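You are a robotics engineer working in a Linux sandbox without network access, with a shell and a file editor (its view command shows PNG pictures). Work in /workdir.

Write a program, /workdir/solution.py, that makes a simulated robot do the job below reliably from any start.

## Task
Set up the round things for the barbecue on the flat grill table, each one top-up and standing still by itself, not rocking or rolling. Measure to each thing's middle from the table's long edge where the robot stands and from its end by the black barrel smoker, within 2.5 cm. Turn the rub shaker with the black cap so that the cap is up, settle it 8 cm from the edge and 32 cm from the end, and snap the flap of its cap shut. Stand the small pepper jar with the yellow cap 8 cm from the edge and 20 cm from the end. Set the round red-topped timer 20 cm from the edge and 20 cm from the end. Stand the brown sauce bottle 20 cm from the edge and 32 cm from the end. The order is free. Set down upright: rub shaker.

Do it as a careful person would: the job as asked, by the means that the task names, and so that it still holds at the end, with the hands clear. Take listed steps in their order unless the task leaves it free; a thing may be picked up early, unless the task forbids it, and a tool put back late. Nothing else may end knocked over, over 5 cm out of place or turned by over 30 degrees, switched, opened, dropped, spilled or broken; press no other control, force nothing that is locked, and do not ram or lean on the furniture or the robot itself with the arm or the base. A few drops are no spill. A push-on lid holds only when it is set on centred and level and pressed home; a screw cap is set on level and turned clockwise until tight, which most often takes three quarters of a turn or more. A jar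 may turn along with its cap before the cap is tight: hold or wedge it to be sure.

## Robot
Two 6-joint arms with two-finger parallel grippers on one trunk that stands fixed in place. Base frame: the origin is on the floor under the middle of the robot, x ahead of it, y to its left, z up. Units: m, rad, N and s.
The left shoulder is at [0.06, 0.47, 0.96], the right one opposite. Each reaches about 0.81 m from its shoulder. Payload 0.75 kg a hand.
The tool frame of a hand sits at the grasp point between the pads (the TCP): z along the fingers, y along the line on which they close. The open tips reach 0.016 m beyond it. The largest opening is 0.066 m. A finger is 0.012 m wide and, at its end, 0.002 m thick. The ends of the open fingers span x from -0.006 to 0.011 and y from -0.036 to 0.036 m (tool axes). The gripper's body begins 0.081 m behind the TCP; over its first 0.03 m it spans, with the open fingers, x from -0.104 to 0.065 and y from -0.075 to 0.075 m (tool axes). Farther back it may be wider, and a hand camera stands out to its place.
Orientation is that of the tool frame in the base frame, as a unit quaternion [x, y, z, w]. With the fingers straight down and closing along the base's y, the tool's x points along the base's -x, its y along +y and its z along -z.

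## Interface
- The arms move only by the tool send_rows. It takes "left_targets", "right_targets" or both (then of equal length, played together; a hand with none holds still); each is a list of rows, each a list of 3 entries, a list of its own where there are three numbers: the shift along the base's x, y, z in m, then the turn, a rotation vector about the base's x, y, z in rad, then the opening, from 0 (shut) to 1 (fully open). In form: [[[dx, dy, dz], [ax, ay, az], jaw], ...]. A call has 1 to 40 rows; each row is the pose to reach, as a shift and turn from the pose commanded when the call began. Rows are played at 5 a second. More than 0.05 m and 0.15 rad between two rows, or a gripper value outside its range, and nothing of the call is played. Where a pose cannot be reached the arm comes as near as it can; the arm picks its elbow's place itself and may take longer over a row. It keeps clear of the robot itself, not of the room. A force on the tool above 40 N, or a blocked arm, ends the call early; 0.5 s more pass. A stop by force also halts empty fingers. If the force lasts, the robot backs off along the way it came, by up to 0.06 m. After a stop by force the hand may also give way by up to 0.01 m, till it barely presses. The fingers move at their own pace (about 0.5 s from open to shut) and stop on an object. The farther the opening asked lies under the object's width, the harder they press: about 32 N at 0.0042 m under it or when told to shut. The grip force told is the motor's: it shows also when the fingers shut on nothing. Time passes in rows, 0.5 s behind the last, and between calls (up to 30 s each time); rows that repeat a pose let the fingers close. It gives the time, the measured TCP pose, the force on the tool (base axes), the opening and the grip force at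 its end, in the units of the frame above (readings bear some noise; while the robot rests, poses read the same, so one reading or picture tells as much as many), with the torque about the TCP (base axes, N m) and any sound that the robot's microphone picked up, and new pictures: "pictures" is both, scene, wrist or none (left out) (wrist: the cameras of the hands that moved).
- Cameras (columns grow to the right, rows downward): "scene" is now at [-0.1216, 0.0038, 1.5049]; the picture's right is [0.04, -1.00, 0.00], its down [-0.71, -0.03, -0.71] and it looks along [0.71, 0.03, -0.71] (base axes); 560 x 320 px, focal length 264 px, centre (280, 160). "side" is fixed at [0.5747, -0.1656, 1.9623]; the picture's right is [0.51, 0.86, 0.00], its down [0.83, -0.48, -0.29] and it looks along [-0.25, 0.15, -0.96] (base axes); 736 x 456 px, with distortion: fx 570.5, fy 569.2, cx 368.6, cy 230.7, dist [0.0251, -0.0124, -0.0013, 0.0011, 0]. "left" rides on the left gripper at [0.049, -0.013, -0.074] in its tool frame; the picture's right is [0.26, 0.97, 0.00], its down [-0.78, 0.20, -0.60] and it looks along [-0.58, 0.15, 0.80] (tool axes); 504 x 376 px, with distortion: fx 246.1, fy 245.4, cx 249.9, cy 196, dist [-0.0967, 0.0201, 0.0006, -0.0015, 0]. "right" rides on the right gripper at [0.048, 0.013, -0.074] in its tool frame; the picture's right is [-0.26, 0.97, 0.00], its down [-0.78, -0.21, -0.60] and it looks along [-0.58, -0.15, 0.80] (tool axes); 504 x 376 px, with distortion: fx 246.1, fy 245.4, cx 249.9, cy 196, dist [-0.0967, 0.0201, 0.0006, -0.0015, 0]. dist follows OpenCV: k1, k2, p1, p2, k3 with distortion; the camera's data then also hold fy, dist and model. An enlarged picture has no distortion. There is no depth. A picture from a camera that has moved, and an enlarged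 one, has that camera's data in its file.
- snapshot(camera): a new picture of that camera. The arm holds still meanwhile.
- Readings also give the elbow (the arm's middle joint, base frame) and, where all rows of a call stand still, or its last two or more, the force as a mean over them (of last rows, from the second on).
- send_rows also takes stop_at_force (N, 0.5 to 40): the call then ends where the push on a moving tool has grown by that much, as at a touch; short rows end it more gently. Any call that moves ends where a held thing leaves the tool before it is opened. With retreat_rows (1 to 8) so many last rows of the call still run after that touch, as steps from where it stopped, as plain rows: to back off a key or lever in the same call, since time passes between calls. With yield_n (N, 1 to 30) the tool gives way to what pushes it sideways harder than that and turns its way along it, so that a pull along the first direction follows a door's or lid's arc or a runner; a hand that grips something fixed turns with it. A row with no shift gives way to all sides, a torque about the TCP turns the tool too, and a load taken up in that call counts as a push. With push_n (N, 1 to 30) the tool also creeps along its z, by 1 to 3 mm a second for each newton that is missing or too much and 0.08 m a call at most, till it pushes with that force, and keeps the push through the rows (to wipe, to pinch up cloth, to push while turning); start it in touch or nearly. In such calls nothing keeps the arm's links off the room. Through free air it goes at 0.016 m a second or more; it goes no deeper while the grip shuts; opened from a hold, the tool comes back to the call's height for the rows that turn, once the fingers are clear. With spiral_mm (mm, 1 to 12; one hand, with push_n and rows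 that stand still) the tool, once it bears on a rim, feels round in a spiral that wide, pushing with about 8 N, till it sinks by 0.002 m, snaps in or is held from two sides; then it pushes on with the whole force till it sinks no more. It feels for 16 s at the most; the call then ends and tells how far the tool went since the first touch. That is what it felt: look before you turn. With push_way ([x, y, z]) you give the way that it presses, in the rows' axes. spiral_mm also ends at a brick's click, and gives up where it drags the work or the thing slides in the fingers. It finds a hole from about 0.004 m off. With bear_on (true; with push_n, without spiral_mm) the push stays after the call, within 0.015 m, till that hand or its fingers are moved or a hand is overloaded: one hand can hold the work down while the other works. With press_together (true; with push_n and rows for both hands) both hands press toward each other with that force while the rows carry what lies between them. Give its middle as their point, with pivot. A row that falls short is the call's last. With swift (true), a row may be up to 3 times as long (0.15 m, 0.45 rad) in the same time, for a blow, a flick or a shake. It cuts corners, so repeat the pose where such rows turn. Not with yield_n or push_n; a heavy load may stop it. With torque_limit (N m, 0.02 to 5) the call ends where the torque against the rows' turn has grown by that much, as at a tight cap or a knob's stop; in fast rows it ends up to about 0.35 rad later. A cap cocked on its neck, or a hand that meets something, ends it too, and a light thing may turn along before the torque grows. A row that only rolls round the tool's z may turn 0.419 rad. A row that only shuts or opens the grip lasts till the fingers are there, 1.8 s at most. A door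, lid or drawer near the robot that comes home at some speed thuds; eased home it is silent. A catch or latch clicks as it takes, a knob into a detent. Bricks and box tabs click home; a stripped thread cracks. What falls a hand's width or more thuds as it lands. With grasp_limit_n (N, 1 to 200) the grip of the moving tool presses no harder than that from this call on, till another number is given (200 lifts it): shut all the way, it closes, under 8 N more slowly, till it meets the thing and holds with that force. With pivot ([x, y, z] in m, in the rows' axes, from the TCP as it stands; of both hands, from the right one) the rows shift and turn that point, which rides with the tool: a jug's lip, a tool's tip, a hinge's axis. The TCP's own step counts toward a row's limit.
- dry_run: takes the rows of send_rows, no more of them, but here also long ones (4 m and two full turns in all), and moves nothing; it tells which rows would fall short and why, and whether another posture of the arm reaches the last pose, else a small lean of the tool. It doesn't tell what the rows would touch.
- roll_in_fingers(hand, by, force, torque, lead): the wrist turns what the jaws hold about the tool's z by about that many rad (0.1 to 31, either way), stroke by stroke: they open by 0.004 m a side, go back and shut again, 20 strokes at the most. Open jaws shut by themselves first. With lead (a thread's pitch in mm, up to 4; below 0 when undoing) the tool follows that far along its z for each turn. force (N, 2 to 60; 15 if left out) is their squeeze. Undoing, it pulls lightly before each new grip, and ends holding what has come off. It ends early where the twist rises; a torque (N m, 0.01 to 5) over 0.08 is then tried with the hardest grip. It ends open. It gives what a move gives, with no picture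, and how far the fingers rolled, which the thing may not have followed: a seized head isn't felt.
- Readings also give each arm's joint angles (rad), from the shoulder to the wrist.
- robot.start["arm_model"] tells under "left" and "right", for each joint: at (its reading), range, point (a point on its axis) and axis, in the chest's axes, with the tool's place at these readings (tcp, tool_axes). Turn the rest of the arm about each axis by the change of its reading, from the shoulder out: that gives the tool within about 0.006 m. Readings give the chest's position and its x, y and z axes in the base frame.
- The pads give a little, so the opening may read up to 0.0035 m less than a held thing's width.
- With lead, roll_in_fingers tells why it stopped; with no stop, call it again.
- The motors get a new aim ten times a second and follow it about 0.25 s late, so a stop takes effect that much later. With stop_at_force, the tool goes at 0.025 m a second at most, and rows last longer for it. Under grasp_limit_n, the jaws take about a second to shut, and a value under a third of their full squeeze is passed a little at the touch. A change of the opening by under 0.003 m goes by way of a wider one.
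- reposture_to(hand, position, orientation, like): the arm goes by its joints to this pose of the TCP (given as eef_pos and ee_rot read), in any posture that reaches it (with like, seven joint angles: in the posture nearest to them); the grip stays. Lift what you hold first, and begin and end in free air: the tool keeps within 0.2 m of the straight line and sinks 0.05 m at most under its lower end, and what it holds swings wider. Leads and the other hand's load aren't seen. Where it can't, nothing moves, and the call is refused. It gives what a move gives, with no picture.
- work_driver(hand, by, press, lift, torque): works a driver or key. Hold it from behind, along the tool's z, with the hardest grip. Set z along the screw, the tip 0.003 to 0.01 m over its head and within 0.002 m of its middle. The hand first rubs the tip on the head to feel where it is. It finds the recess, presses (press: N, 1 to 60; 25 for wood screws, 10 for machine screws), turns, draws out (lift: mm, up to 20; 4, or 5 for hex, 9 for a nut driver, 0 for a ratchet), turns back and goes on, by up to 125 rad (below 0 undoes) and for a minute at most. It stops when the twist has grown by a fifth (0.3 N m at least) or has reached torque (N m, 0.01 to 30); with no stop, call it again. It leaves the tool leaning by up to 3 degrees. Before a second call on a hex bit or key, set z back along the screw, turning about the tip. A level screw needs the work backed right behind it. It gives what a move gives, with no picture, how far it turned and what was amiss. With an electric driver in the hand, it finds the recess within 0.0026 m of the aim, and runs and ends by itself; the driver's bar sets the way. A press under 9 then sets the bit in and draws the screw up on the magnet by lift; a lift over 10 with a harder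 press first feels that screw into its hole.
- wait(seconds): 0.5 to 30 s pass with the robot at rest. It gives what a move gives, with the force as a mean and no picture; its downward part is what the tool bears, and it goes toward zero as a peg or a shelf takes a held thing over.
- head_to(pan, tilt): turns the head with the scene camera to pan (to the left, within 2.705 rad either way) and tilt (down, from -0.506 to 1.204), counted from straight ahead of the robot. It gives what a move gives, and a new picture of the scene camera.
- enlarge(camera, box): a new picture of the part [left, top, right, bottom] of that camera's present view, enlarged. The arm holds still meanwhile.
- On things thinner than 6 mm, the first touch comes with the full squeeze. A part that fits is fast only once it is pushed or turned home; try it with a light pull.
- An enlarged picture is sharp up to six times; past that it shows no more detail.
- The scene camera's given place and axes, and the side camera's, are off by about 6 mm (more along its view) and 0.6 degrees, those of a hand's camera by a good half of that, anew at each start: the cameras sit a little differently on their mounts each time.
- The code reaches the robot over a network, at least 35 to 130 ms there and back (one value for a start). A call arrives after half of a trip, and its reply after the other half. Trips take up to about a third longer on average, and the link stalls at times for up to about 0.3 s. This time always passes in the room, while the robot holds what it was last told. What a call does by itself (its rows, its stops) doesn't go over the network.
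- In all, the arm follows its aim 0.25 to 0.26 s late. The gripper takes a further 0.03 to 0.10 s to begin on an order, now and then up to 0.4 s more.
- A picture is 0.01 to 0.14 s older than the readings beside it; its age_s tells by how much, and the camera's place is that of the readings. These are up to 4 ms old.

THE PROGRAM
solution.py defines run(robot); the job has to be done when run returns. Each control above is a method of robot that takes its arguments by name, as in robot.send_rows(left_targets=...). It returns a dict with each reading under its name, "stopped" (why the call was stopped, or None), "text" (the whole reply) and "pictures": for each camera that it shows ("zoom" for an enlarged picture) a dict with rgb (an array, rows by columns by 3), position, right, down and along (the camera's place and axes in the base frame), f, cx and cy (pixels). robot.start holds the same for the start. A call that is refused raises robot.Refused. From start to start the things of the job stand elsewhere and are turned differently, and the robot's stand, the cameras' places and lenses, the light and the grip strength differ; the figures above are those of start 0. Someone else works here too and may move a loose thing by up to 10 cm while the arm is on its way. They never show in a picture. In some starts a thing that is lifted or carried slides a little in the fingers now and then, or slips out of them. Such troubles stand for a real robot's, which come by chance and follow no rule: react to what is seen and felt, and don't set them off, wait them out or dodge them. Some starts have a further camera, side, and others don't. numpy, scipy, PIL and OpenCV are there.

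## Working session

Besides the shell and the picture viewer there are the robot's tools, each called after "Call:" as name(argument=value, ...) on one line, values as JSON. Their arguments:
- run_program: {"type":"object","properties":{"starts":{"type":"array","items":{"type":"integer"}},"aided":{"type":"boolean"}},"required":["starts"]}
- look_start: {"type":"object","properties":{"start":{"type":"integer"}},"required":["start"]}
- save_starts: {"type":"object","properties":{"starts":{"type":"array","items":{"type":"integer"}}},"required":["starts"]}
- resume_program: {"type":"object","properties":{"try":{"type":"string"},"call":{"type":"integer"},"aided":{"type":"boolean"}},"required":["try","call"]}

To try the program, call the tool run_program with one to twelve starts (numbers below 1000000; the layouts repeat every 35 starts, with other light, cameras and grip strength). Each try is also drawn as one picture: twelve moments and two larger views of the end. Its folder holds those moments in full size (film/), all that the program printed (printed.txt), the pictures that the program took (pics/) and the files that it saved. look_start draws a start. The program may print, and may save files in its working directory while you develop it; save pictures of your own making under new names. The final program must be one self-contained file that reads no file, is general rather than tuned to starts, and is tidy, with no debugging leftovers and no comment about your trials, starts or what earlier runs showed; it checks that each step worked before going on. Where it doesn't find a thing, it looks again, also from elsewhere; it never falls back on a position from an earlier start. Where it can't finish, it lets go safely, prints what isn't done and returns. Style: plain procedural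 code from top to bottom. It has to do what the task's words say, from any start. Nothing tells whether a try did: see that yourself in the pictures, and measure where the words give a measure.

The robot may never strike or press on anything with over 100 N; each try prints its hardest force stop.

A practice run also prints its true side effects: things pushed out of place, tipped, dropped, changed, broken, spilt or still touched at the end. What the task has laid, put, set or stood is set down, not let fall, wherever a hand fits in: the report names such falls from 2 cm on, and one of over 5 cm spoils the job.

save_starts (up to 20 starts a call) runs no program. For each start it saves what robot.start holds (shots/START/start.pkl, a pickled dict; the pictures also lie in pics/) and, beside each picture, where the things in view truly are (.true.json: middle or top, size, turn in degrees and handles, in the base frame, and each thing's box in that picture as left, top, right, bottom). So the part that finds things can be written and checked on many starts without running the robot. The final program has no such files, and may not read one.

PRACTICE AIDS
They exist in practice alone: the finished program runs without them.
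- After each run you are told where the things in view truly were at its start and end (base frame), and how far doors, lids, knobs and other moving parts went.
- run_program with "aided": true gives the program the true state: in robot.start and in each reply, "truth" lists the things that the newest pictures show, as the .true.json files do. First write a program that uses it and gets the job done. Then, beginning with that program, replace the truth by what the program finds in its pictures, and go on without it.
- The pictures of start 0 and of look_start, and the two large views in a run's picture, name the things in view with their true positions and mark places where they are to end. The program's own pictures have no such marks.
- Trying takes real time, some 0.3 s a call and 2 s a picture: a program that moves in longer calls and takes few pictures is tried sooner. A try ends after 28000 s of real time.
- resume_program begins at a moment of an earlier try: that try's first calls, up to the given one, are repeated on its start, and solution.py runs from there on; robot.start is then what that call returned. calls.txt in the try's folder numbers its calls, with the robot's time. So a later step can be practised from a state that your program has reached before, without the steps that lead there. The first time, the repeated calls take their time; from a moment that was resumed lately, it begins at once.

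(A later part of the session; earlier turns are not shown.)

Call:
run_program(starts=[0,8,20], aided=true)

```text
start 0: the program ran to its end; ended at 1040 s after 478 calls; force stops 3, the hardest at 40 N; side effects: none; picture: runs/011_start0/film.png
truly, at the start (base frame, m): barbecue rub shaker middle [0.416, 0.294, 0.834], turned -89.0 degrees; grill table front top [0.38, 0.585, 0.8], turned -90.0 degrees; shaker flap middle [0.334, 0.293, 0.84], turned to 62.0 degrees (shut 0.0, open 130.0); spice jar middle [0.632, 0.103, 0.85], turned -109.0 degrees; kitchen timer middle [0.541, 0.063, 0.817], turned -160.0 degrees; barbecue sauce bottle middle [0.722, 0.189, 0.893], turned -123.0 degrees; black sifter cap middle [0.357, 0.296, 0.834], turned -89.0 degrees; dinner plate middle [0.41, 0.26, 0.812], turned -90.0 degrees
truly, at the end (base frame, m): barbecue rub shaker middle [0.332, 0.04, 0.865], turned 82.0 degrees; grill table front top [0.38, 0.585, 0.8], turned -90.0 degrees; shaker flap middle [0.338, 0.051, 0.936], turned to -0.0 degrees (shut 0.0, open 130.0); spice jar middle [0.326, -0.085, 0.85], turned -109.0 degrees; kitchen timer middle [0.45, -0.08, 0.817], turned -155.0 degrees; barbecue sauce bottle middle [0.447, 0.04, 0.893], turned -126.0 degrees; dinner plate middle [0.41, 0.26, 0.812], turned -90.0 degrees
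truly, parts that move: shaker flap turns from 0 (shut) to 130 (open) degrees: 62 at the start, -0 to 62 on the way, -0 at the end; dial turns from 0 (shut) to 355 (open) degrees: 0 at the start, 0 to 0 on the way, 0 at the end; sauce flip lid turns from 0 (shut) to 150 (open) degrees: -0 at the start, -0 to -0 on the way, -0 at the end
Not done: the shaker's flap is not shut.

start 8: the program ran to its end; ended at 757 s after 325 calls; force stops 15, the hardest at 43 N; side effects: none; picture: runs/011_start8/film.png
truly, at the start (base frame, m): barbecue rub shaker middle [0.416, 0.294, 0.834], turned -89.0 degrees; grill table front top [0.38, 0.585, 0.8], turned -90.0 degrees; shaker flap middle [0.334, 0.293, 0.84], turned to 62.0 degrees (shut 0.0, open 130.0); spice jar middle [0.547, 0.072, 0.85], turned 124.0 degrees; kitchen timer middle [0.616, 0.158, 0.817], turned 149.0 degrees; barbecue sauce bottle middle [0.743, 0.218, 0.893], turned 75.0 degrees; black sifter cap middle [0.357, 0.296, 0.834], turned -89.0 degrees; dinner plate middle [0.41, 0.26, 0.812], turned -90.0 degrees; lid middle [0.547, 0.072, 0.894], turned 124.0 degrees
truly, at the end (base frame, m): barbecue rub shaker middle [0.329, 0.037, 0.865], turned 80.0 degrees; grill table front top [0.38, 0.585, 0.8], turned -90.0 degrees; shaker flap middle [0.335, 0.048, 0.936], turned to -0.0 degrees (shut 0.0, open 130.0); spice jar middle [0.329, -0.083, 0.85], turned 124.0 degrees; kitchen timer middle [0.443, -0.076, 0.817], turned 176.0 degrees; barbecue sauce bottle middle [0.453, 0.042, 0.893], turned 91.0 degrees; dinner plate middle [0.41, 0.26, 0.812], turned -90.0 degrees
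truly, parts that move: shaker flap turns from 0 (shut) to 130 (open) degrees: 62 at the start, -0 to 62 on the way, -0 at the end; dial turns from 0 (shut) to 355 (open) degrees: 0 at the start, 0 to 0 on the way, -0 at the end; sauce flip lid turns from 0 (shut) to 150 (open) degrees: -0 at the start, -0 to -0 on the way, -0 at the end
All four things stand on their places, flap shut.

start 20: the program ran to its end; ended at 511 s after 255 calls; force stops 2, the hardest at 40 N; side effects: none; picture: runs/011_start20/film.png
truly, at the start (base frame, m): barbecue rub shaker middle [0.366, 0.044, 0.834], turned -89.0 degrees; grill table front top [0.33, 0.335, 0.8], turned -90.0 degrees; shaker flap middle [0.284, 0.043, 0.84], turned to 62.0 degrees (shut 0.0, open 130.0); spice jar middle [0.59, -0.23, 0.85], turned -90.0 degrees; kitchen timer middle [0.548, -0.138, 0.817], turned -70.0 degrees; barbecue sauce bottle middle [0.65, -0.066, 0.893], turned -102.0 degrees; lid middle [0.59, -0.23, 0.894], turned -90.0 degrees
truly, at the end (base frame, m): barbecue rub shaker middle [0.27, -0.204, 0.865], turned 87.0 degrees; grill table front top [0.33, 0.335, 0.8], turned -90.0 degrees; shaker flap middle [0.274, -0.193, 0.936], turned to -0.0 degrees (shut 0.0, open 130.0); spice jar middle [0.279, -0.337, 0.85], turned -91.0 degrees; kitchen timer middle [0.392, -0.335, 0.817], turned -67.0 degrees; barbecue sauce bottle middle [0.4, -0.21, 0.893], turned -139.0 degrees; lid middle [0.279, -0.337, 0.894], turned -91.0 degrees; sauce flip lid middle [0.399, -0.21, 0.991], turned to -0.0 degrees (shut 0.0, open 150.0); dial middle [0.392, -0.335, 0.848], turned to 0.0 degrees (shut 0.0, open 355.0); black sifter cap middle [0.27, -0.204,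 0.925], turned 87.0 degrees; tongs middle [0.518, -0.386, 0.815], turned -90.0 degrees
truly, parts that move: shaker flap turns from 0 (shut) to 130 (open) degrees: 62 at the start, -0 to 62 on the way, -0 at the end; dial turns from 0 (shut) to 355 (open) degrees: 0 at the start, 0 to 0 on the way, 0 at the end; sauce flip lid turns from 0 (shut) to 150 (open) degrees: -0 at the start, -0 to -0 on the way, -0 at the end
All four things stand on their places, flap shut.
```

```bash
cd /workdir; cat > dev/sum.sh <<'E'
#!/bin/bash
# brief log: plans, outcomes, stops, sounds
for r in "$@"; do echo "== $r"; grep -E 'PLAN|TAKE None|CARRY False|SHIFTED|stopped|blocked|left the|reach|SOUND|FLAP|PUSH|borne False|Not done|Error|cpu' /workdir/runs/$r/log.txt | sed -E -e 's/ err .*deg//' -e 's/\(the readings.*//' -e 's/stopped in (row [0-9]+).*passed its limit at/STOP \1/' -e 's/np.float64//' -e 's/array//g' -e 's/ +/ /g' | cut -c1-${W:-130}; done
E
chmod +x dev/sum.sh; dev/sum.sh 011_start0 011_start8 011_start20
```

```text
== 011_start0
PLAN timer/l c0.5 sl0.95 az-40>-30 [ 0.4634 -0.0832 0.8 ]
PLAN jar/l c0.4 sl0.85 az-30>-30 [ 0.3434 -0.0844 0.8 ]
PLAN bottle/l c0.3 sl0.65 az-20>-20 [0.4622 0.0368 0.8 ]
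84 mv l [0.7161 0.1767 0.968 ] F [-31.0, 14.8, -9.5] w 0.0569 STOP row 4 40 N 
85 mv l [0.7139 0.1775 0.955 ] F [-32.0, 14.8, -8.0] w 0.0565 STOP row 6 40 N 
86 mv l [0.7104 0.1743 0.9549] F [-31.0, 14.8, -6.6] w 0.0565 STOP row 9 40 N 
CARRY False
PLAN bottle/l c0.3 sl0.65 az-20>-20 [0.4622 0.0368 0.8 ]
PLAN shaker/l c3.1 sl0.40 az-1>-80 [0.3422 0.0356 0.8 ]
PLAN shaker/r c0.5 sl0.70 az-10>-10 [0.3422 0.0356 0.8 ]
FLAP (([-0.9239, -0.3827, 0. ]), (0.6981317007977318))
 borne False
PUSH False
FLAP (([0.9659, 0.2588, 0. ]), (2.2689280275926285))
PUSH False
FLAP (([-0.9239, -0.3827, 0. ]), (0.6981317007977318))
PUSH False
FLAP (([-0.9239, -0.3827, 0. ]), (0.6981317007977318))
PUSH False
FLAP (([-0.866, -0.5 , 0. ]), (0.6981317007977318))
PUSH False
FLAP (([-0.7934, -0.6088, 0. ]), (0.6981317007977318))
PUSH False
FLAP (([-0.9239, -0.3827, 0. ]), (0.6981317007977318))
PUSH False
FLAP (([-0.9239, -0.3827, 0. ]), (0.6981317007977318))
PUSH False
FLAP (([-0.9239, -0.3827, 0. ]), (0.6981317007977318))
PUSH False
FLAP (([-0.9239, -0.3827, 0. ]), (0.6981317007977318))
PUSH False
FLAP (([-0.9239, -0.3827, 0. ]), (0.6981317007977318))
PUSH False
FLAP (([0.6088, 0.7934, 0. ]), (1.0471975511965976))
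 SOUND ['heard: click']
PUSH True
FLAP (([-0.9239, -0.3827, 0. ]), (0.5235987755982988))
Not done: the shaker's flap is not shut.
cpu 100
== 011_start8
PLAN timer/l c1.1 sl0.95 az-60>-30 [ 0.4596 -0.0757 0.8 ]
PLAN jar/l c0.4 sl0.85 az-30>-30 [ 0.3396 -0.0761 0.8 ]
PLAN bottle/l c0.4 sl0.65 az-20>-20 [0.4591 0.0443 0.8 ]
82 mv l [0.7312 0.2036 0.9603] F [-30.5, 12.5, -7.5] w 0.0578 STOP row 4 40 N 
83 mv l [0.7268 0.2026 0.9596] F [-31.0, 13.0, -7.5] w 0.0578 STOP row 8 40 N 
84 mv l [0.7227 0.1977 0.9599] F [-19.6, 8.4, -3.4] w 0.0578 STOP row 10 40 N 
CARRY False
PLAN bottle/l c0.3 sl0.65 az-20>-20 [0.4591 0.0443 0.8 ]
109 mv l [0.7069 0.1961 0.9667] F [-27.4, 13.0, -6.0] w 0.0575 STOP row 4 40 N 
PLAN shaker/l c3.0 sl0.40 az-0>-90 [0.3391 0.0439 0.8 ]
FLAP (([0.5 , 0.866, 0. ]), (1.0471975511965976))
 SOUND ['heard: click']
PUSH True
FLAP (([-0.6088, -0.7934, 0. ]), (0.17453292519943295))
FLAP (([-0.3827, -0.9239, 0. ]), (0.5235987755982988))
206 mv l [0.3319 0.0246 0.9587] F [-5.9, 11.3, -4.0] w 0.0 STOP row 8 43 N 
208 mv l [0.3299 0.0293 0.9566] F [0.0, 1.1, 11.6] w 0.0 STOP row 7 42 N 
210 mv l [0.331 0.0299 0.9571] F [-5.9, 9.4, -3.3] w 0.0 STOP row 8 40 N 
212 mv l [0.3315 0.0288 0.9572] F [-2.1, 1.4, 1.5] w 0.0 STOP row 12 40 N 
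215 mv l [0.3342 0.0227 0.9591] F [6.2, -10.9, 7.4] w 0.0 STOP row 3 40 N 
PUSH False
FLAP (([ 0.1305, -0.9914, 0. ]), (0.3490658503988659))
240 mv l [0.3474 0.0046 0.9591] F [9.9, -17.5, 8.2] w 0.0003 STOP row 5 42 N 
242 mv l [0.3535 0.0033 0.9595] F [-4.7, 7.2, -0.6] w 0.0 STOP row 7 40 N 
244 mv l [0.3495 0.0035 0.9592] F [3.1, -7.8, 5.5] w 0.0 STOP row 6 40 N 
246 mv l [0.3493 0.0042 0.9595] F [9.6, -14.2, 8.8] w 0.0 STOP row 7 40 N 
PUSH False
FLAP (([ 0.5 , -0.866, 0. ]), (0.3490658503988659))
272 mv l [0.3426 0.0257 0.9562] F [6.2, -11.8, 4.7] w 0.0119 STOP row 4 41 N 
275 mv l [0.3455 0.0254 0.9557] F [-4.3, 6.0, -1.2] w 0.0 STOP row 4 40 N 
PUSH False
PLAN shaker/r c0.5 sl0.70 az-10>-10 [0.3391 0.0439 0.8 ]
FLAP (([-0.3827, -0.9239, 0. ]), 0.0)
cpu 70
== 011_start20
PLAN timer/r c0.6 sl0.95 az-30>-30 [ 0.398 -0.3403 0.8 ]
PLAN jar/r c0.6 sl0.85 az-20>-20 [ 0.278 -0.3404 0.8 ]
PLAN bottle/r c0.4 sl0.65 az30>10 [ 0.3979 -0.2203 0.8 ]
83 mv r [ 0.6417 -0.0639 0.9722] F [-26.8, -20.1, -6.9] w 0.0569 STOP row 3 40 N 
84 mv r [ 0.5637 -0.1082 0.9877] F [-15.0, -12.7, -1.3] w 0.0 stopped in row 15 (right hand): the held thing left the tool; the co
CARRY False
PLAN bottle/r c0.4 sl0.65 az30>0 [ 0.3979 -0.2203 0.8 ]
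106 mv r [ 0.6204 -0.0788 0.9678] F [-21.6, -16.2, -7.8] w 0.057 STOP row 3 40 N 
PLAN bottle/r c0.4 sl0.65 az-50>-50 [ 0.3979 -0.2203 0.8 ]
PLAN shaker/l c3.2 sl0.40 az-1>-90 [ 0.2779 -0.2204 0.8 ]
167 mv l [0.362 0.0522 0.8774] F [-0.9, 3.1, -0.5] w 0.0 stopped in row 8 (left hand): the held thing left the tool; the commanded
CARRY False
PLAN shaker/l c4.7 sl0.40 az2>-90 [ 0.2779 -0.2204 0.8 ]
FLAP (([0.9914, 0.1305, 0. ]), (1.0471975511965976))
PUSH False
FLAP (([0.2588, 0.9659, 0. ]), (0.8726646259971648))
 SOUND ['heard: click']
PUSH True
FLAP (([-0.2588, -0.9659, 0. ]), 0.0)
cpu 59
```

```bash
cd /workdir; ls; ls runs; wc -l dev/p*.py dev/hooks.py; cat dev/p1_head.py dev/p2_vision.py
```

```text
dev
log.txt
pics
runs
shots
solution.py
start0
003_start0
004_start5
005_start5
005_start8
006_start12
006_start13
006_start2
006_start20
006_start22
006_start24
006_start4
006_start7
006_start8
006_start9
007_start2
008_start12
008_start13
008_start20
008_start22
008_start8
008_start9
009_start5
010_start5
011_start0
011_start20
011_start8
   85 dev/p1_head.py
  306 dev/p2_vision.py
  164 dev/p3_motion.py
  193 dev/p4_plan.py
  159 dev/p5_look.py
  124 dev/p6_handle.py
  139 dev/p7_flap.py
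   49 dev/p8_run.py
   19 dev/prof.py
   84 dev/hooks.py
 1322 total
"""Stand the rub shaker, pepper jar, timer and sauce bottle on their places on the grill table.

The head camera finds the table's corner and the things, a hand camera guides each grasp, each
thing is carried low and lowered until the table bears it, and the shaker's flap is pushed shut.
Poses of things are (foot, axis): the middle of the underside and the direction towards the top.
Lengths are in metres, angles in radians.
"""
import contextlib
import itertools

import cv2
import numpy as np
from scipy.spatial.transform import Rotation

UP = np.array([0.0, 0.0, 1.0])
TABLE_Z = 0.80
RIM = 0.037  # width of the table's rim, from its edge to the dark seam

# Distance of each thing's place from the table's long edge and from its end.
PLACES = {"shaker": (0.08, 0.32), "jar": (0.08, 0.20), "timer": (0.20, 0.20), "bottle": (0.20, 0.32)}

# Each thing is a solid of revolution: height, radius, and the colour from there to the next row.
PROFILES = {
    "shaker": [(0, 0, "tan"), (0, 0.024, "tan"), (0.003, 0.0265, "label"), (0.1135, 0.0265, "black"),
               (0.1136, 0.0275, "black"), (0.1365, 0.0275, "black"), (0.1365, 0, "black")],
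    "jar": [(0, 0, "grey"), (0, 0.020, "grey"), (0.003, 0.0213, "grey"), (0.074, 0.0213, "grey"),
            (0.081, 0.017, "grey"), (0.085, 0.017, "yellow"), (0.0851, 0.0193, "yellow"),
            (0.1015, 0.0193, "yellow"), (0.103, 0.0178, "yellow"), (0.103, 0, "yellow")],
    "timer": [(0, 0, "grey"), (0, 0.029, "grey"), (0.003, 0.031, "grey"), (0.0345, 0.031, "pale"),
              (0.0495, 0.0305, "red"), (0.056, 0.0285, "red"), (0.061, 0.023, "red"),
              (0.063, 0.017, "red"), (0.063, 0, "red")],
    "bottle": [(0, 0, "brown"), (0, 0.026, "brown"), (0.005, 0.030, "brown"), (0.028, 0.030, "any"),
               (0.120, 0.030, "brown"), (0.135, 0.0295, "brown"), (0.155, 0.0265, "brown"),
               (0.169, 0.021, "cream"), (0.193, 0.021, "cream"), (0.194, 0.020, "cream"),
               (0.194, 0, "cream")],
}
COLOURS = ("red", "yellow", "brown", "cream", "black", "tan", "label", "pale", "grey", "any")
KEY_COLOUR = {"shaker": "black", "jar": "yellow", "timer": "red", "bottle": "brown"}
HEIGHT = {name: rows[-1][0] for name, rows in PROFILES.items()}
RADIUS = {name: max(row[1] for row in rows) for name, rows in PROFILES.items()}

# Outline of one open finger as the hand camera sees it, in the tool frame; the other is its mirror.
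FINGER = np.array([[0.017, 0.0533, -0.025], [0.0085, 0.0335, 0.018],
                   [-0.0013, 0.033, 0.017], [-0.0165, 0.0372, -0.025]])


# ---------------------------------------------------------------- geometry

def unit(v):
    return v / np.maximum(np.linalg.norm(v, axis=-1, keepdims=True), 1e-12)


def dot(a, b):
    return np.sum(a * b, axis=-1, keepdims=True)


def turn(vector):
    return Rotation.from_rotvec(vector).as_matrix()


def turn_between(start, end):
    """Rotation vector that takes the frame start to the frame end."""
    return Rotation.from_matrix(end @ np.swapaxes(start, -1, -2)).as_rotvec()


def heading(angle):
    return np.stack([np.cos(angle), np.sin(angle), np.zeros_like(angle)], axis=-1)


def ramp(x, zero, one):
    return np.clip((x - zero) / (one - zero), 0, 1)


def standing(pose):
    return pose[1][2] > 0.8


def gap_to_thing(name, pose, points):
    along = dot(points - pose[0], pose[1])
    across = np.linalg.norm(points - pose[0] - along * pose[1], axis=-1)
    height = HEIGHT[name] + (0.02 if name == "shaker" else 0)
    return np.hypot(np.maximum(across - RADIUS[name], 0),
                    np.maximum(np.abs(along[..., 0] - height / 2) - height / 2, 0))


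# ---------------------------------------------------------------- pictures

def colour_maps(rgb):
    """How well each pixel fits each of COLOURS, from 0 to 1."""
    hue, sat, val = cv2.split(cv2.cvtColor(cv2.GaussianBlur(rgb, (0, 0), 0.8), cv2.COLOR_RGB2HSV))
    val = val / np.clip(np.median(val) / 0.45, 0.6, 1.3)

    def tone(middle, full, none):
        return ramp(np.abs((hue - middle + 180) % 360 - 180), none, full)

    tan = tone(36, 16, 28) * ramp(sat, 0.06, 0.14) * ramp(val, 0.2, 0.35)
    green = tone(160, 25, 45) * ramp(sat, 0.15, 0.3) * ramp(val, 0.1, 0.2)
    maps = {
        "red": tone(357, 12, 22) * ramp(sat, 0.3, 0.45) * ramp(val, 0.22, 0.4),
        "yellow": tone(48, 8, 14) * ramp(sat, 0.33, 0.5) * ramp(val, 0.2, 0.35),
        "brown": tone(6, 15, 27) * ramp(sat, 0.17, 0.33) * ramp(val, 0.8, 0.58),
        "cream": tone(43, 17, 30) * ramp(sat, 0.04, 0.12) * ramp(sat, 0.62, 0.5) * ramp(val, 0.5, 0.68),
        "black": ramp(val, 0.4, 0.24) * ramp(sat * val, 0.11, 0.06),
        "tan": tan,
        "label": np.maximum(tan, green),
        "pale": ramp(sat, 0.35, 0.2) * ramp(val, 0.25, 0.5),
        "grey": ramp(sat * val, 0.2, 0.12),
        "any": np.ones_like(val),
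    }
    return np.dstack([maps[colour] for colour in COLOURS])


def make_view(picture):
    """A picture without distortion, with its colour maps and its camera."""
    centre = np.array([picture["cx"], picture["cy"]]) - 0.5
    rgb = np.asarray(picture["rgb"], np.float32) / 255
    if picture.get("dist") is not None:
        lens = np.array([[picture["f"], 0, centre[0]], [0, picture["fy"], centre[1]], [0, 0, 1]])
        ideal = lens.copy()
        ideal[1, 1] = picture["f"]
        rgb = cv2.undistort(rgb, lens, np.array(picture["dist"], float), None, ideal)
    return {"rgb": rgb, "colours": colour_maps(rgb), "free": np.ones(rgb.shape[:2], np.uint8),
            "eye": np.array(picture["position"], float), "f": picture["f"], "centre": centre,
            "axes": np.array([picture["right"], picture["down"], picture["along"]], float)}


def project(view, points):
    local = (points - view["eye"]) @ view["axes"].T
    return view["centre"] + view["f"] * local[..., :2] / np.maximum(local[..., 2:], 0.01)


def lookup(view, pixels):
    """Row and column of the pixels, and whether the picture shows the room there."""
    rows, columns = view["free"].shape
    u, v = np.rint(pixels[..., 0]).astype(int), np.rint(pixels[..., 1]).astype(int)
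    inside = (u > 0) & (u < columns - 1) & (v > 0) & (v < rows - 1)
    u, v = np.clip(u, 0, columns - 1), np.clip(v, 0, rows - 1)
    return v, u, inside & (view["free"][v, u] > 0)


def sample(image, pixels):
    pixels = pixels.astype(np.float32)
    return cv2.remap(image, pixels[..., 0], pixels[..., 1], cv2.INTER_LINEAR,
                     borderMode=cv2.BORDER_REPLICATE)


def bands_of(name):
    """Heights and radii of the profile, and each band's colour, length and outward normal."""
    z, r = np.array([row[:2] for row in PROFILES[name]], float).T
    colour = np.array([COLOURS.index(row[2]) for row in PROFILES[name][:-1]])
    length = np.hypot(np.diff(z), np.diff(r))
    return z, r, colour, length, np.diff(z) / length, -np.diff(r) / length


def likeness(view, name, feet, axes):
    """How well the picture's colours fit the thing at each of these poses, from 0 to 1."""
    z, r, colour, length, radial, axial = bands_of(name)
    feet, axes = feet[:, None], axes[:, None]
    to_eye = view["eye"] - feet
    front = unit(to_eye - dot(to_eye, axes) * axes)
    side = np.cross(axes, front)
    log_score, total = np.zeros(len(feet)), np.zeros(len(feet))
    for c in set(colour) - {COLOURS.index("any")}:
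        spots = [(k, t, angle) for k in np.flatnonzero((colour == c) & (length > 0.004))
                 for t in ((0.1, 0.37, 0.63, 0.9) if length[k] > 0.04 else (0.25, 0.75))
                 for angle in ((-0.95, 0, 0.95) if radial[k] > 0.6 else (-2.3, -0.8, 0.8, 2.3))]
        k, t, angle = np.array(spots).T
        k = k.astype(int)
        level = feet + (z[k] + t * (z[k + 1] - z[k]))[:, None] * axes
        radius = (r[k] + t * (r[k + 1] - r[k]))[:, None]
        outward = np.cos(angle)[:, None] * front + np.sin(angle)[:, None] * side
        points = level + radius * outward
        normals = radial[k, None] * outward + axial[k, None] * axes
        facing = np.maximum(dot(normals, unit(view["eye"] - points))[..., 0] - 0.1, 0) * length[k] ** 0.5
        v, u, shown = lookup(view, project(view, points))
        seen = (facing * shown).sum(1)
        fit = (view["colours"][v, u, c] * facing * shown).sum(1) / (seen + 1e-9)
        key = COLOURS[c] == KEY_COLOUR[name]
        if key or COLOURS[c] in ("cream", "label"):
            beside = level + (radius.max() + 0.006) * np.sign(angle)[:, None] * side
            beyond = feet + (HEIGHT[name] + 0.008) * axes - 0.9 * radius.max() * front
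            v, u, shown = lookup(view, project(view, np.hstack([beside[:, angle != 0], beyond])))
            around = (view["colours"][v, u, c] * shown).sum(1) / (shown.sum(1) + 1e-9)
            fit *= 1 - (0.9 if key else 0.4) * around
        share = np.minimum(seen / (facing.sum(1) + 1e-9) / 0.6, 1)
        fit = fit * share + (1 - share) * (0.1 if key else 0.4)
        weight = (2 if key else 1) * np.minimum(facing.sum(1) / 0.05, 1)
        log_score += weight * np.log(fit + 0.02)
        total += weight
    return np.exp(log_score / np.maximum(total, 1e-9))


def outline(name, foot, axis, eye):
    """The thing's visible edges: points, tangents, ways across, colours before and behind."""
    z, r, colour, length, radial, axial = bands_of(name)
    height = (eye - foot) @ axis
    front = unit(eye - foot - height * axis)
    side, distance = np.cross(axis, front), (eye - foot) @ front
    limit = (radial * r[:-1] - axial * (height - z[:-1])) / (radial * distance + 1e-12)
    nothing, edges = COLOURS.index("any"), []

    def ways(k, angle):
        outward = np.cos(angle) * front + np.sin(angle) * side
        return outward, radial[k] * axis - axial[k] * outward, radial[k] * outward + axial[k] * axis

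    for k in np.flatnonzero((np.abs(limit) < 0.95) & (length > 0.003)):
        for angle in np.arccos(limit[k]) * np.array([1, -1]):
            outward, along, normal = ways(k, angle)
            for t in np.arange(0.002, length[k], 0.003):
                edges.append((foot + z[k] * axis + r[k] * outward + t * along, along, normal,
                              colour[k], nothing))
    for j in range(1, len(z) - 1):
        convex = radial[j - 1] * axial[j] > radial[j] * axial[j - 1]
        for angle in np.arange(-np.pi, np.pi, 0.003 / r[j]):
            below, above = np.cos(angle) > limit[j - 1:j + 1]
            if below and above and colour[j - 1] != colour[j] and nothing not in colour[j - 1:j + 1]:
                k, sign, behind = j - 1, 1, colour[j]
            elif below != above and convex and not (below and j > 2 and axial[j - 1] < 0 and np.cos(angle) < 0):
                k, sign, behind = j - below, 1 if below else -1, nothing
            else:
                continue
            outward, along, normal = ways(k, angle)
            edges.append((foot + z[j] * axis + r[j] * outward, np.cross(axis, outward),
                          sign * along + 0.3 * normal * (behind == nothing), colour[k], behind))
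    return [np.array(column) for column in zip(*edges)]


def edge_evidence(view, edges, pivot, reach):
    """Search across each edge: the offsets tried, the evidence at each, and how the edges move."""
    points, tangents, across, before, behind = edges
    pixels = project(view, points)
    normals = unit(project(view, points + 1e-4 * tangents) - pixels) @ [[0, -1], [1, 0]]
    normals *= np.sign(dot(normals, project(view, points + 1e-4 * across) - pixels))
    offsets = np.arange(-2 * reach - 5, 2 * reach + 6) / 2
    lines = pixels[:, None] + offsets[:, None] * normals[:, None]
    rgb = sample(cv2.GaussianBlur(view["rgb"], (0, 0), 0.7), lines)
    step = np.linalg.norm(rgb[:, 7:-3] - rgb[:, 3:-7], axis=2)
    v, u, shown = lookup(view, lines)
    change = view["colours"][v, u, before[:, None]] - view["colours"][v, u, behind[:, None]]
    evidence = step / (step + 0.15) * (0.3 + 0.7 * np.clip(change[:, :-10] - change[:, 10:], -0.3, 1))
    evidence *= shown[:, :-10] & shown[:, 10:]
    depth = (points - view["eye"]) @ view["axes"][2]
    slope = np.hstack([normals * view["f"], -dot(normals, pixels - view["centre"])])
    shift = slope / depth[:, None] @ view["axes"]
    return offsets[5:-5], evidence, np.hstack([shift, np.cross(points - pivot, shift)]), shown[:, 2 * reach + 5]


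def edge_step(offsets, evidence, motion, moved, spread):
    """The small shift and turn that brings the edges onto their evidence, within the given spread."""
    near = evidence * np.exp(-0.5 * (offsets / offsets[-1]) ** 2)
    best = near.argmax(1)
    peak = np.clip(evidence - 0.85 * evidence[np.arange(len(best)), best, None], 0, None)
    peak *= np.abs(offsets - offsets[best, None]) <= 1.5
    found = (peak * offsets).sum(1) / (peak.sum(1) + 1e-9)
    step = np.zeros(6)
    for scale in np.maximum(offsets[-1] * np.array([1, 0.5, 0.3, 0.2, 0.2]), 0.5):
        weight = near.max(1) / (1 + ((found - motion @ step) / scale) ** 2) / scale ** 2
        step = np.linalg.solve(motion.T * weight @ motion + np.diag(spread ** -2.0),
                               motion.T * weight @ found - moved / spread ** 2)
    return step


def refine(view, name, foot, axis, spread):
    """Fit the thing's edges to the picture; gives foot, axis and the mean evidence of the edges."""
    moved, arm = np.zeros(6), 0.7 * HEIGHT[name]
    pixel = np.linalg.norm(foot + arm * axis - view["eye"]) / view["f"]
    for reach in (0.007, 0.005, 0.003, 0.002, 0.001, 0.001):
        pivot = foot + arm * axis
        offsets, evidence, motion, shown = edge_evidence(
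            view, outline(name, foot, axis, view["eye"]), pivot, int(max(reach / pixel, 2)))
        step = edge_step(offsets, evidence, motion, moved, np.array(spread))
        moved += step
        axis = turn(step[3:]) @ axis
        foot = pivot + step[:3] - arm * axis
    return foot, axis, evidence[:, np.abs(offsets) <= 1].max(1).sum() / max(shown.sum(), 0.4 * len(shown))


def best_fit(view, name, feet, axes, spread, tries, apart):
    """Refine the likeliest of these poses and give the best as (score, foot, axis)."""
    scores = np.concatenate([likeness(view, name, feet[i:i + 4000], axes[i:i + 4000])
                             for i in range(0, len(feet), 4000)])
    fits = []
    for _ in range(tries):
        i = scores.argmax()
        if fits and scores[i] < 0.5 * first:
            break
        first = first if fits else scores[i]
        foot, axis, support = refine(view, name, feet[i], axes[i], spread)
        fits.append((np.sqrt(likeness(view, name, foot[None], axis[None])[0] * support), foot, axis))
        scores[np.linalg.norm(feet - feet[i], axis=1) + 0.03 * np.linalg.norm(axes - axes[i], axis=1) < apart] = 0
    return max(fits, key=lambda fit: fit[0])


def find_on_table(view, name, low, high, lying, others):
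    """Search between the corners low and high for the thing, standing or lying clear of the others."""
    spacing = 0.008 if lying else 0.004
    grid = np.mgrid[low[0]:high[0]:spacing, low[1]:high[1]:spacing].reshape(2, -1).T
    z, _, colour, length, _, _ = bands_of(name)
    key = COLOURS.index(KEY_COLOUR[name])
    band = np.flatnonzero((colour == key) & (length > 0.004))[-2]
    level = (z[band] + z[band + 1]) / 2
    marks = np.c_[grid, np.full(len(grid), TABLE_Z + (RADIUS[name] + 0.004 if lying else level))]
    v, u, shown = lookup(view, project(view, marks))
    marks = marks[shown & (cv2.blur(view["colours"][..., key], (7, 7))[v, u] > 0.3)]
    ways = heading(np.arange(0, 2 * np.pi, np.pi / 16)) if lying else UP[None]
    axes = np.tile(ways, (len(marks), 1))
    feet = np.repeat(marks, len(ways), axis=0) - level * axes
    core = feet[:, None] + np.linspace(0.1, 0.9, 4)[:, None] * HEIGHT[name] * axes[:, None]
    clear = np.ones(len(feet), bool)
    for other, pose in others.items():
        clear &= gap_to_thing(other, pose, core).min(1) > 0.6 * RADIUS[name]
    if not clear.any():
        return 0.0, None, None
    spread = [0.02, 0.02, 0.002, 0.02, 0.02, 0.2] if lying else [0.02, 0.02, 0.0001, 0.003, 0.003, 0.003]
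    return best_fit(view, name, feet[clear], axes[clear], spread, 8 if lying else 4, 0.035 if lying else 0.016)


def find_near(view, name, foot, axis, reach):
    """Search a hand camera's picture around the expected pose; a lying thing keeps its height."""
    steps, free = np.linspace(-reach, reach, 13), standing((foot, axis))
    feet = foot + np.stack(np.meshgrid(steps, steps, steps if free else [0]), axis=-1).reshape(-1, 3)
    spread = [0.02, 0.02, 0.02, 0.05, 0.05, 0.05] if free else [0.02, 0.02, 0.00005, 0.0005, 0.0005, 0.05]
    return best_fit(view, name, feet, np.tile(axis, (len(feet), 1)), spread, 3, 0.016 if free else 0.007)


def finger_edges():
    """The edges of both open fingers in the tool frame, in the form that outline gives."""
    edges = []
    for mirror in (np.array([1, 1, 1]), np.array([1, -1, 1])):
        corners = FINGER * mirror
        for a, b in zip(corners, corners[1:]):
            for t in np.linspace(0.12, 0.88, 10):
                edges.append((a + t * (b - a), unit(b - a), unit((a + b) / 2 - corners.mean(0)),
                              COLOURS.index("black"), COLOURS.index("any")))
    return [np.array(column) for column in zip(*edges)]


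def fit_mount(view):
    """Correct a hand camera's place and axes, given in the tool frame, by where it sees the fingers."""
    view, edges, moved = dict(view), finger_edges(), np.zeros(6)
    for reach in (20, 14, 8, 4, 2, 2):
        offsets, evidence, motion, _ = edge_evidence(view, edges, view["eye"], reach)
        step = edge_step(offsets, evidence, motion, moved, np.array([0.004] * 3 + [0.004] * 3))
        moved += step
        view["eye"], view["axes"] = view["eye"] - step[:3], view["axes"] @ turn(step[3:])
    return view["eye"], view["axes"], evidence[:, np.abs(offsets) <= 1].max(1).mean()


def hide_fingers(view, opening):
    """Mark the fingers in a hand camera's view that is given in the tool frame."""
    for mirror in ([1, 1, 1], [1, -1, 1]):
        a, b, c, d = project(view, (FINGER - [0, FINGER[2, 1] - opening / 2, 0]) * mirror)
        shape = np.array([b + 5 * (a - b), b, c, c + 5 * (d - c)]).astype(np.int32)
        cv2.fillPoly(view["free"], [shape], 0)
    view["free"] = cv2.erode(view["free"], np.ones((5, 5), np.uint8))


def from_above(view, image, xs, ys, height):
    """The image laid on a plane over the table, rows along x and columns along y, and where it is seen."""
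    x, y = np.meshgrid(xs, ys, indexing="ij")
    pixels = project(view, np.dstack([x, y, np.full_like(x, TABLE_Z + height)]))
    return sample(image, pixels), lookup(view, pixels)[2]


def find_rim(view, starts, inward, stretch, slants):
    """Find the table's border as a fall in brightness with the dark seam one rim's width inside.

    Tries lines that lie starts along inward, turned by slants, over the given stretch across it.
    Gives the strength, a point on the border and the direction into the table.
    """
    grey, best = view["rgb"].mean(2), (0.0, None, None)
    width, along = int(round(RIM / 0.001)), np.array([inward[1], inward[0], 0.0])
    depths, spots = np.arange(starts[0] - 0.01, starts[1] + RIM + 0.01, 0.001), np.arange(*stretch, 0.004)
    for slant in slants:
        points = (depths[:, None, None] + slant * (spots - spots.mean())[:, None]) * inward
        pixels = project(view, points + spots[:, None] * along + TABLE_Z * UP)
        shown = lookup(view, pixels)[2]
        level = np.log(sample(grey, pixels) + 0.03)
        i = np.arange(8, len(depths) - width - 8)
        seam = np.minimum(level[i + width - 6], level[i + width + 6]) - level[i + width]
        fall = level[i + 3] - level[i - 4]
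        usable = shown[i] & shown[i + width]
        seam = (np.clip(seam, -0.15, 0.15) * usable).mean(1)
        fall = (np.clip(fall, -0.25, 0.25) * usable).mean(1)
        strength = np.maximum(seam, 0) * np.sqrt(np.maximum(fall, 0))
        if strength.max() > best[0]:
            point = depths[i[strength.argmax()]] * inward + spots.mean() * along + TABLE_Z * UP
            best = (strength.max(), point, unit(inward - slant * along))
    return best
```

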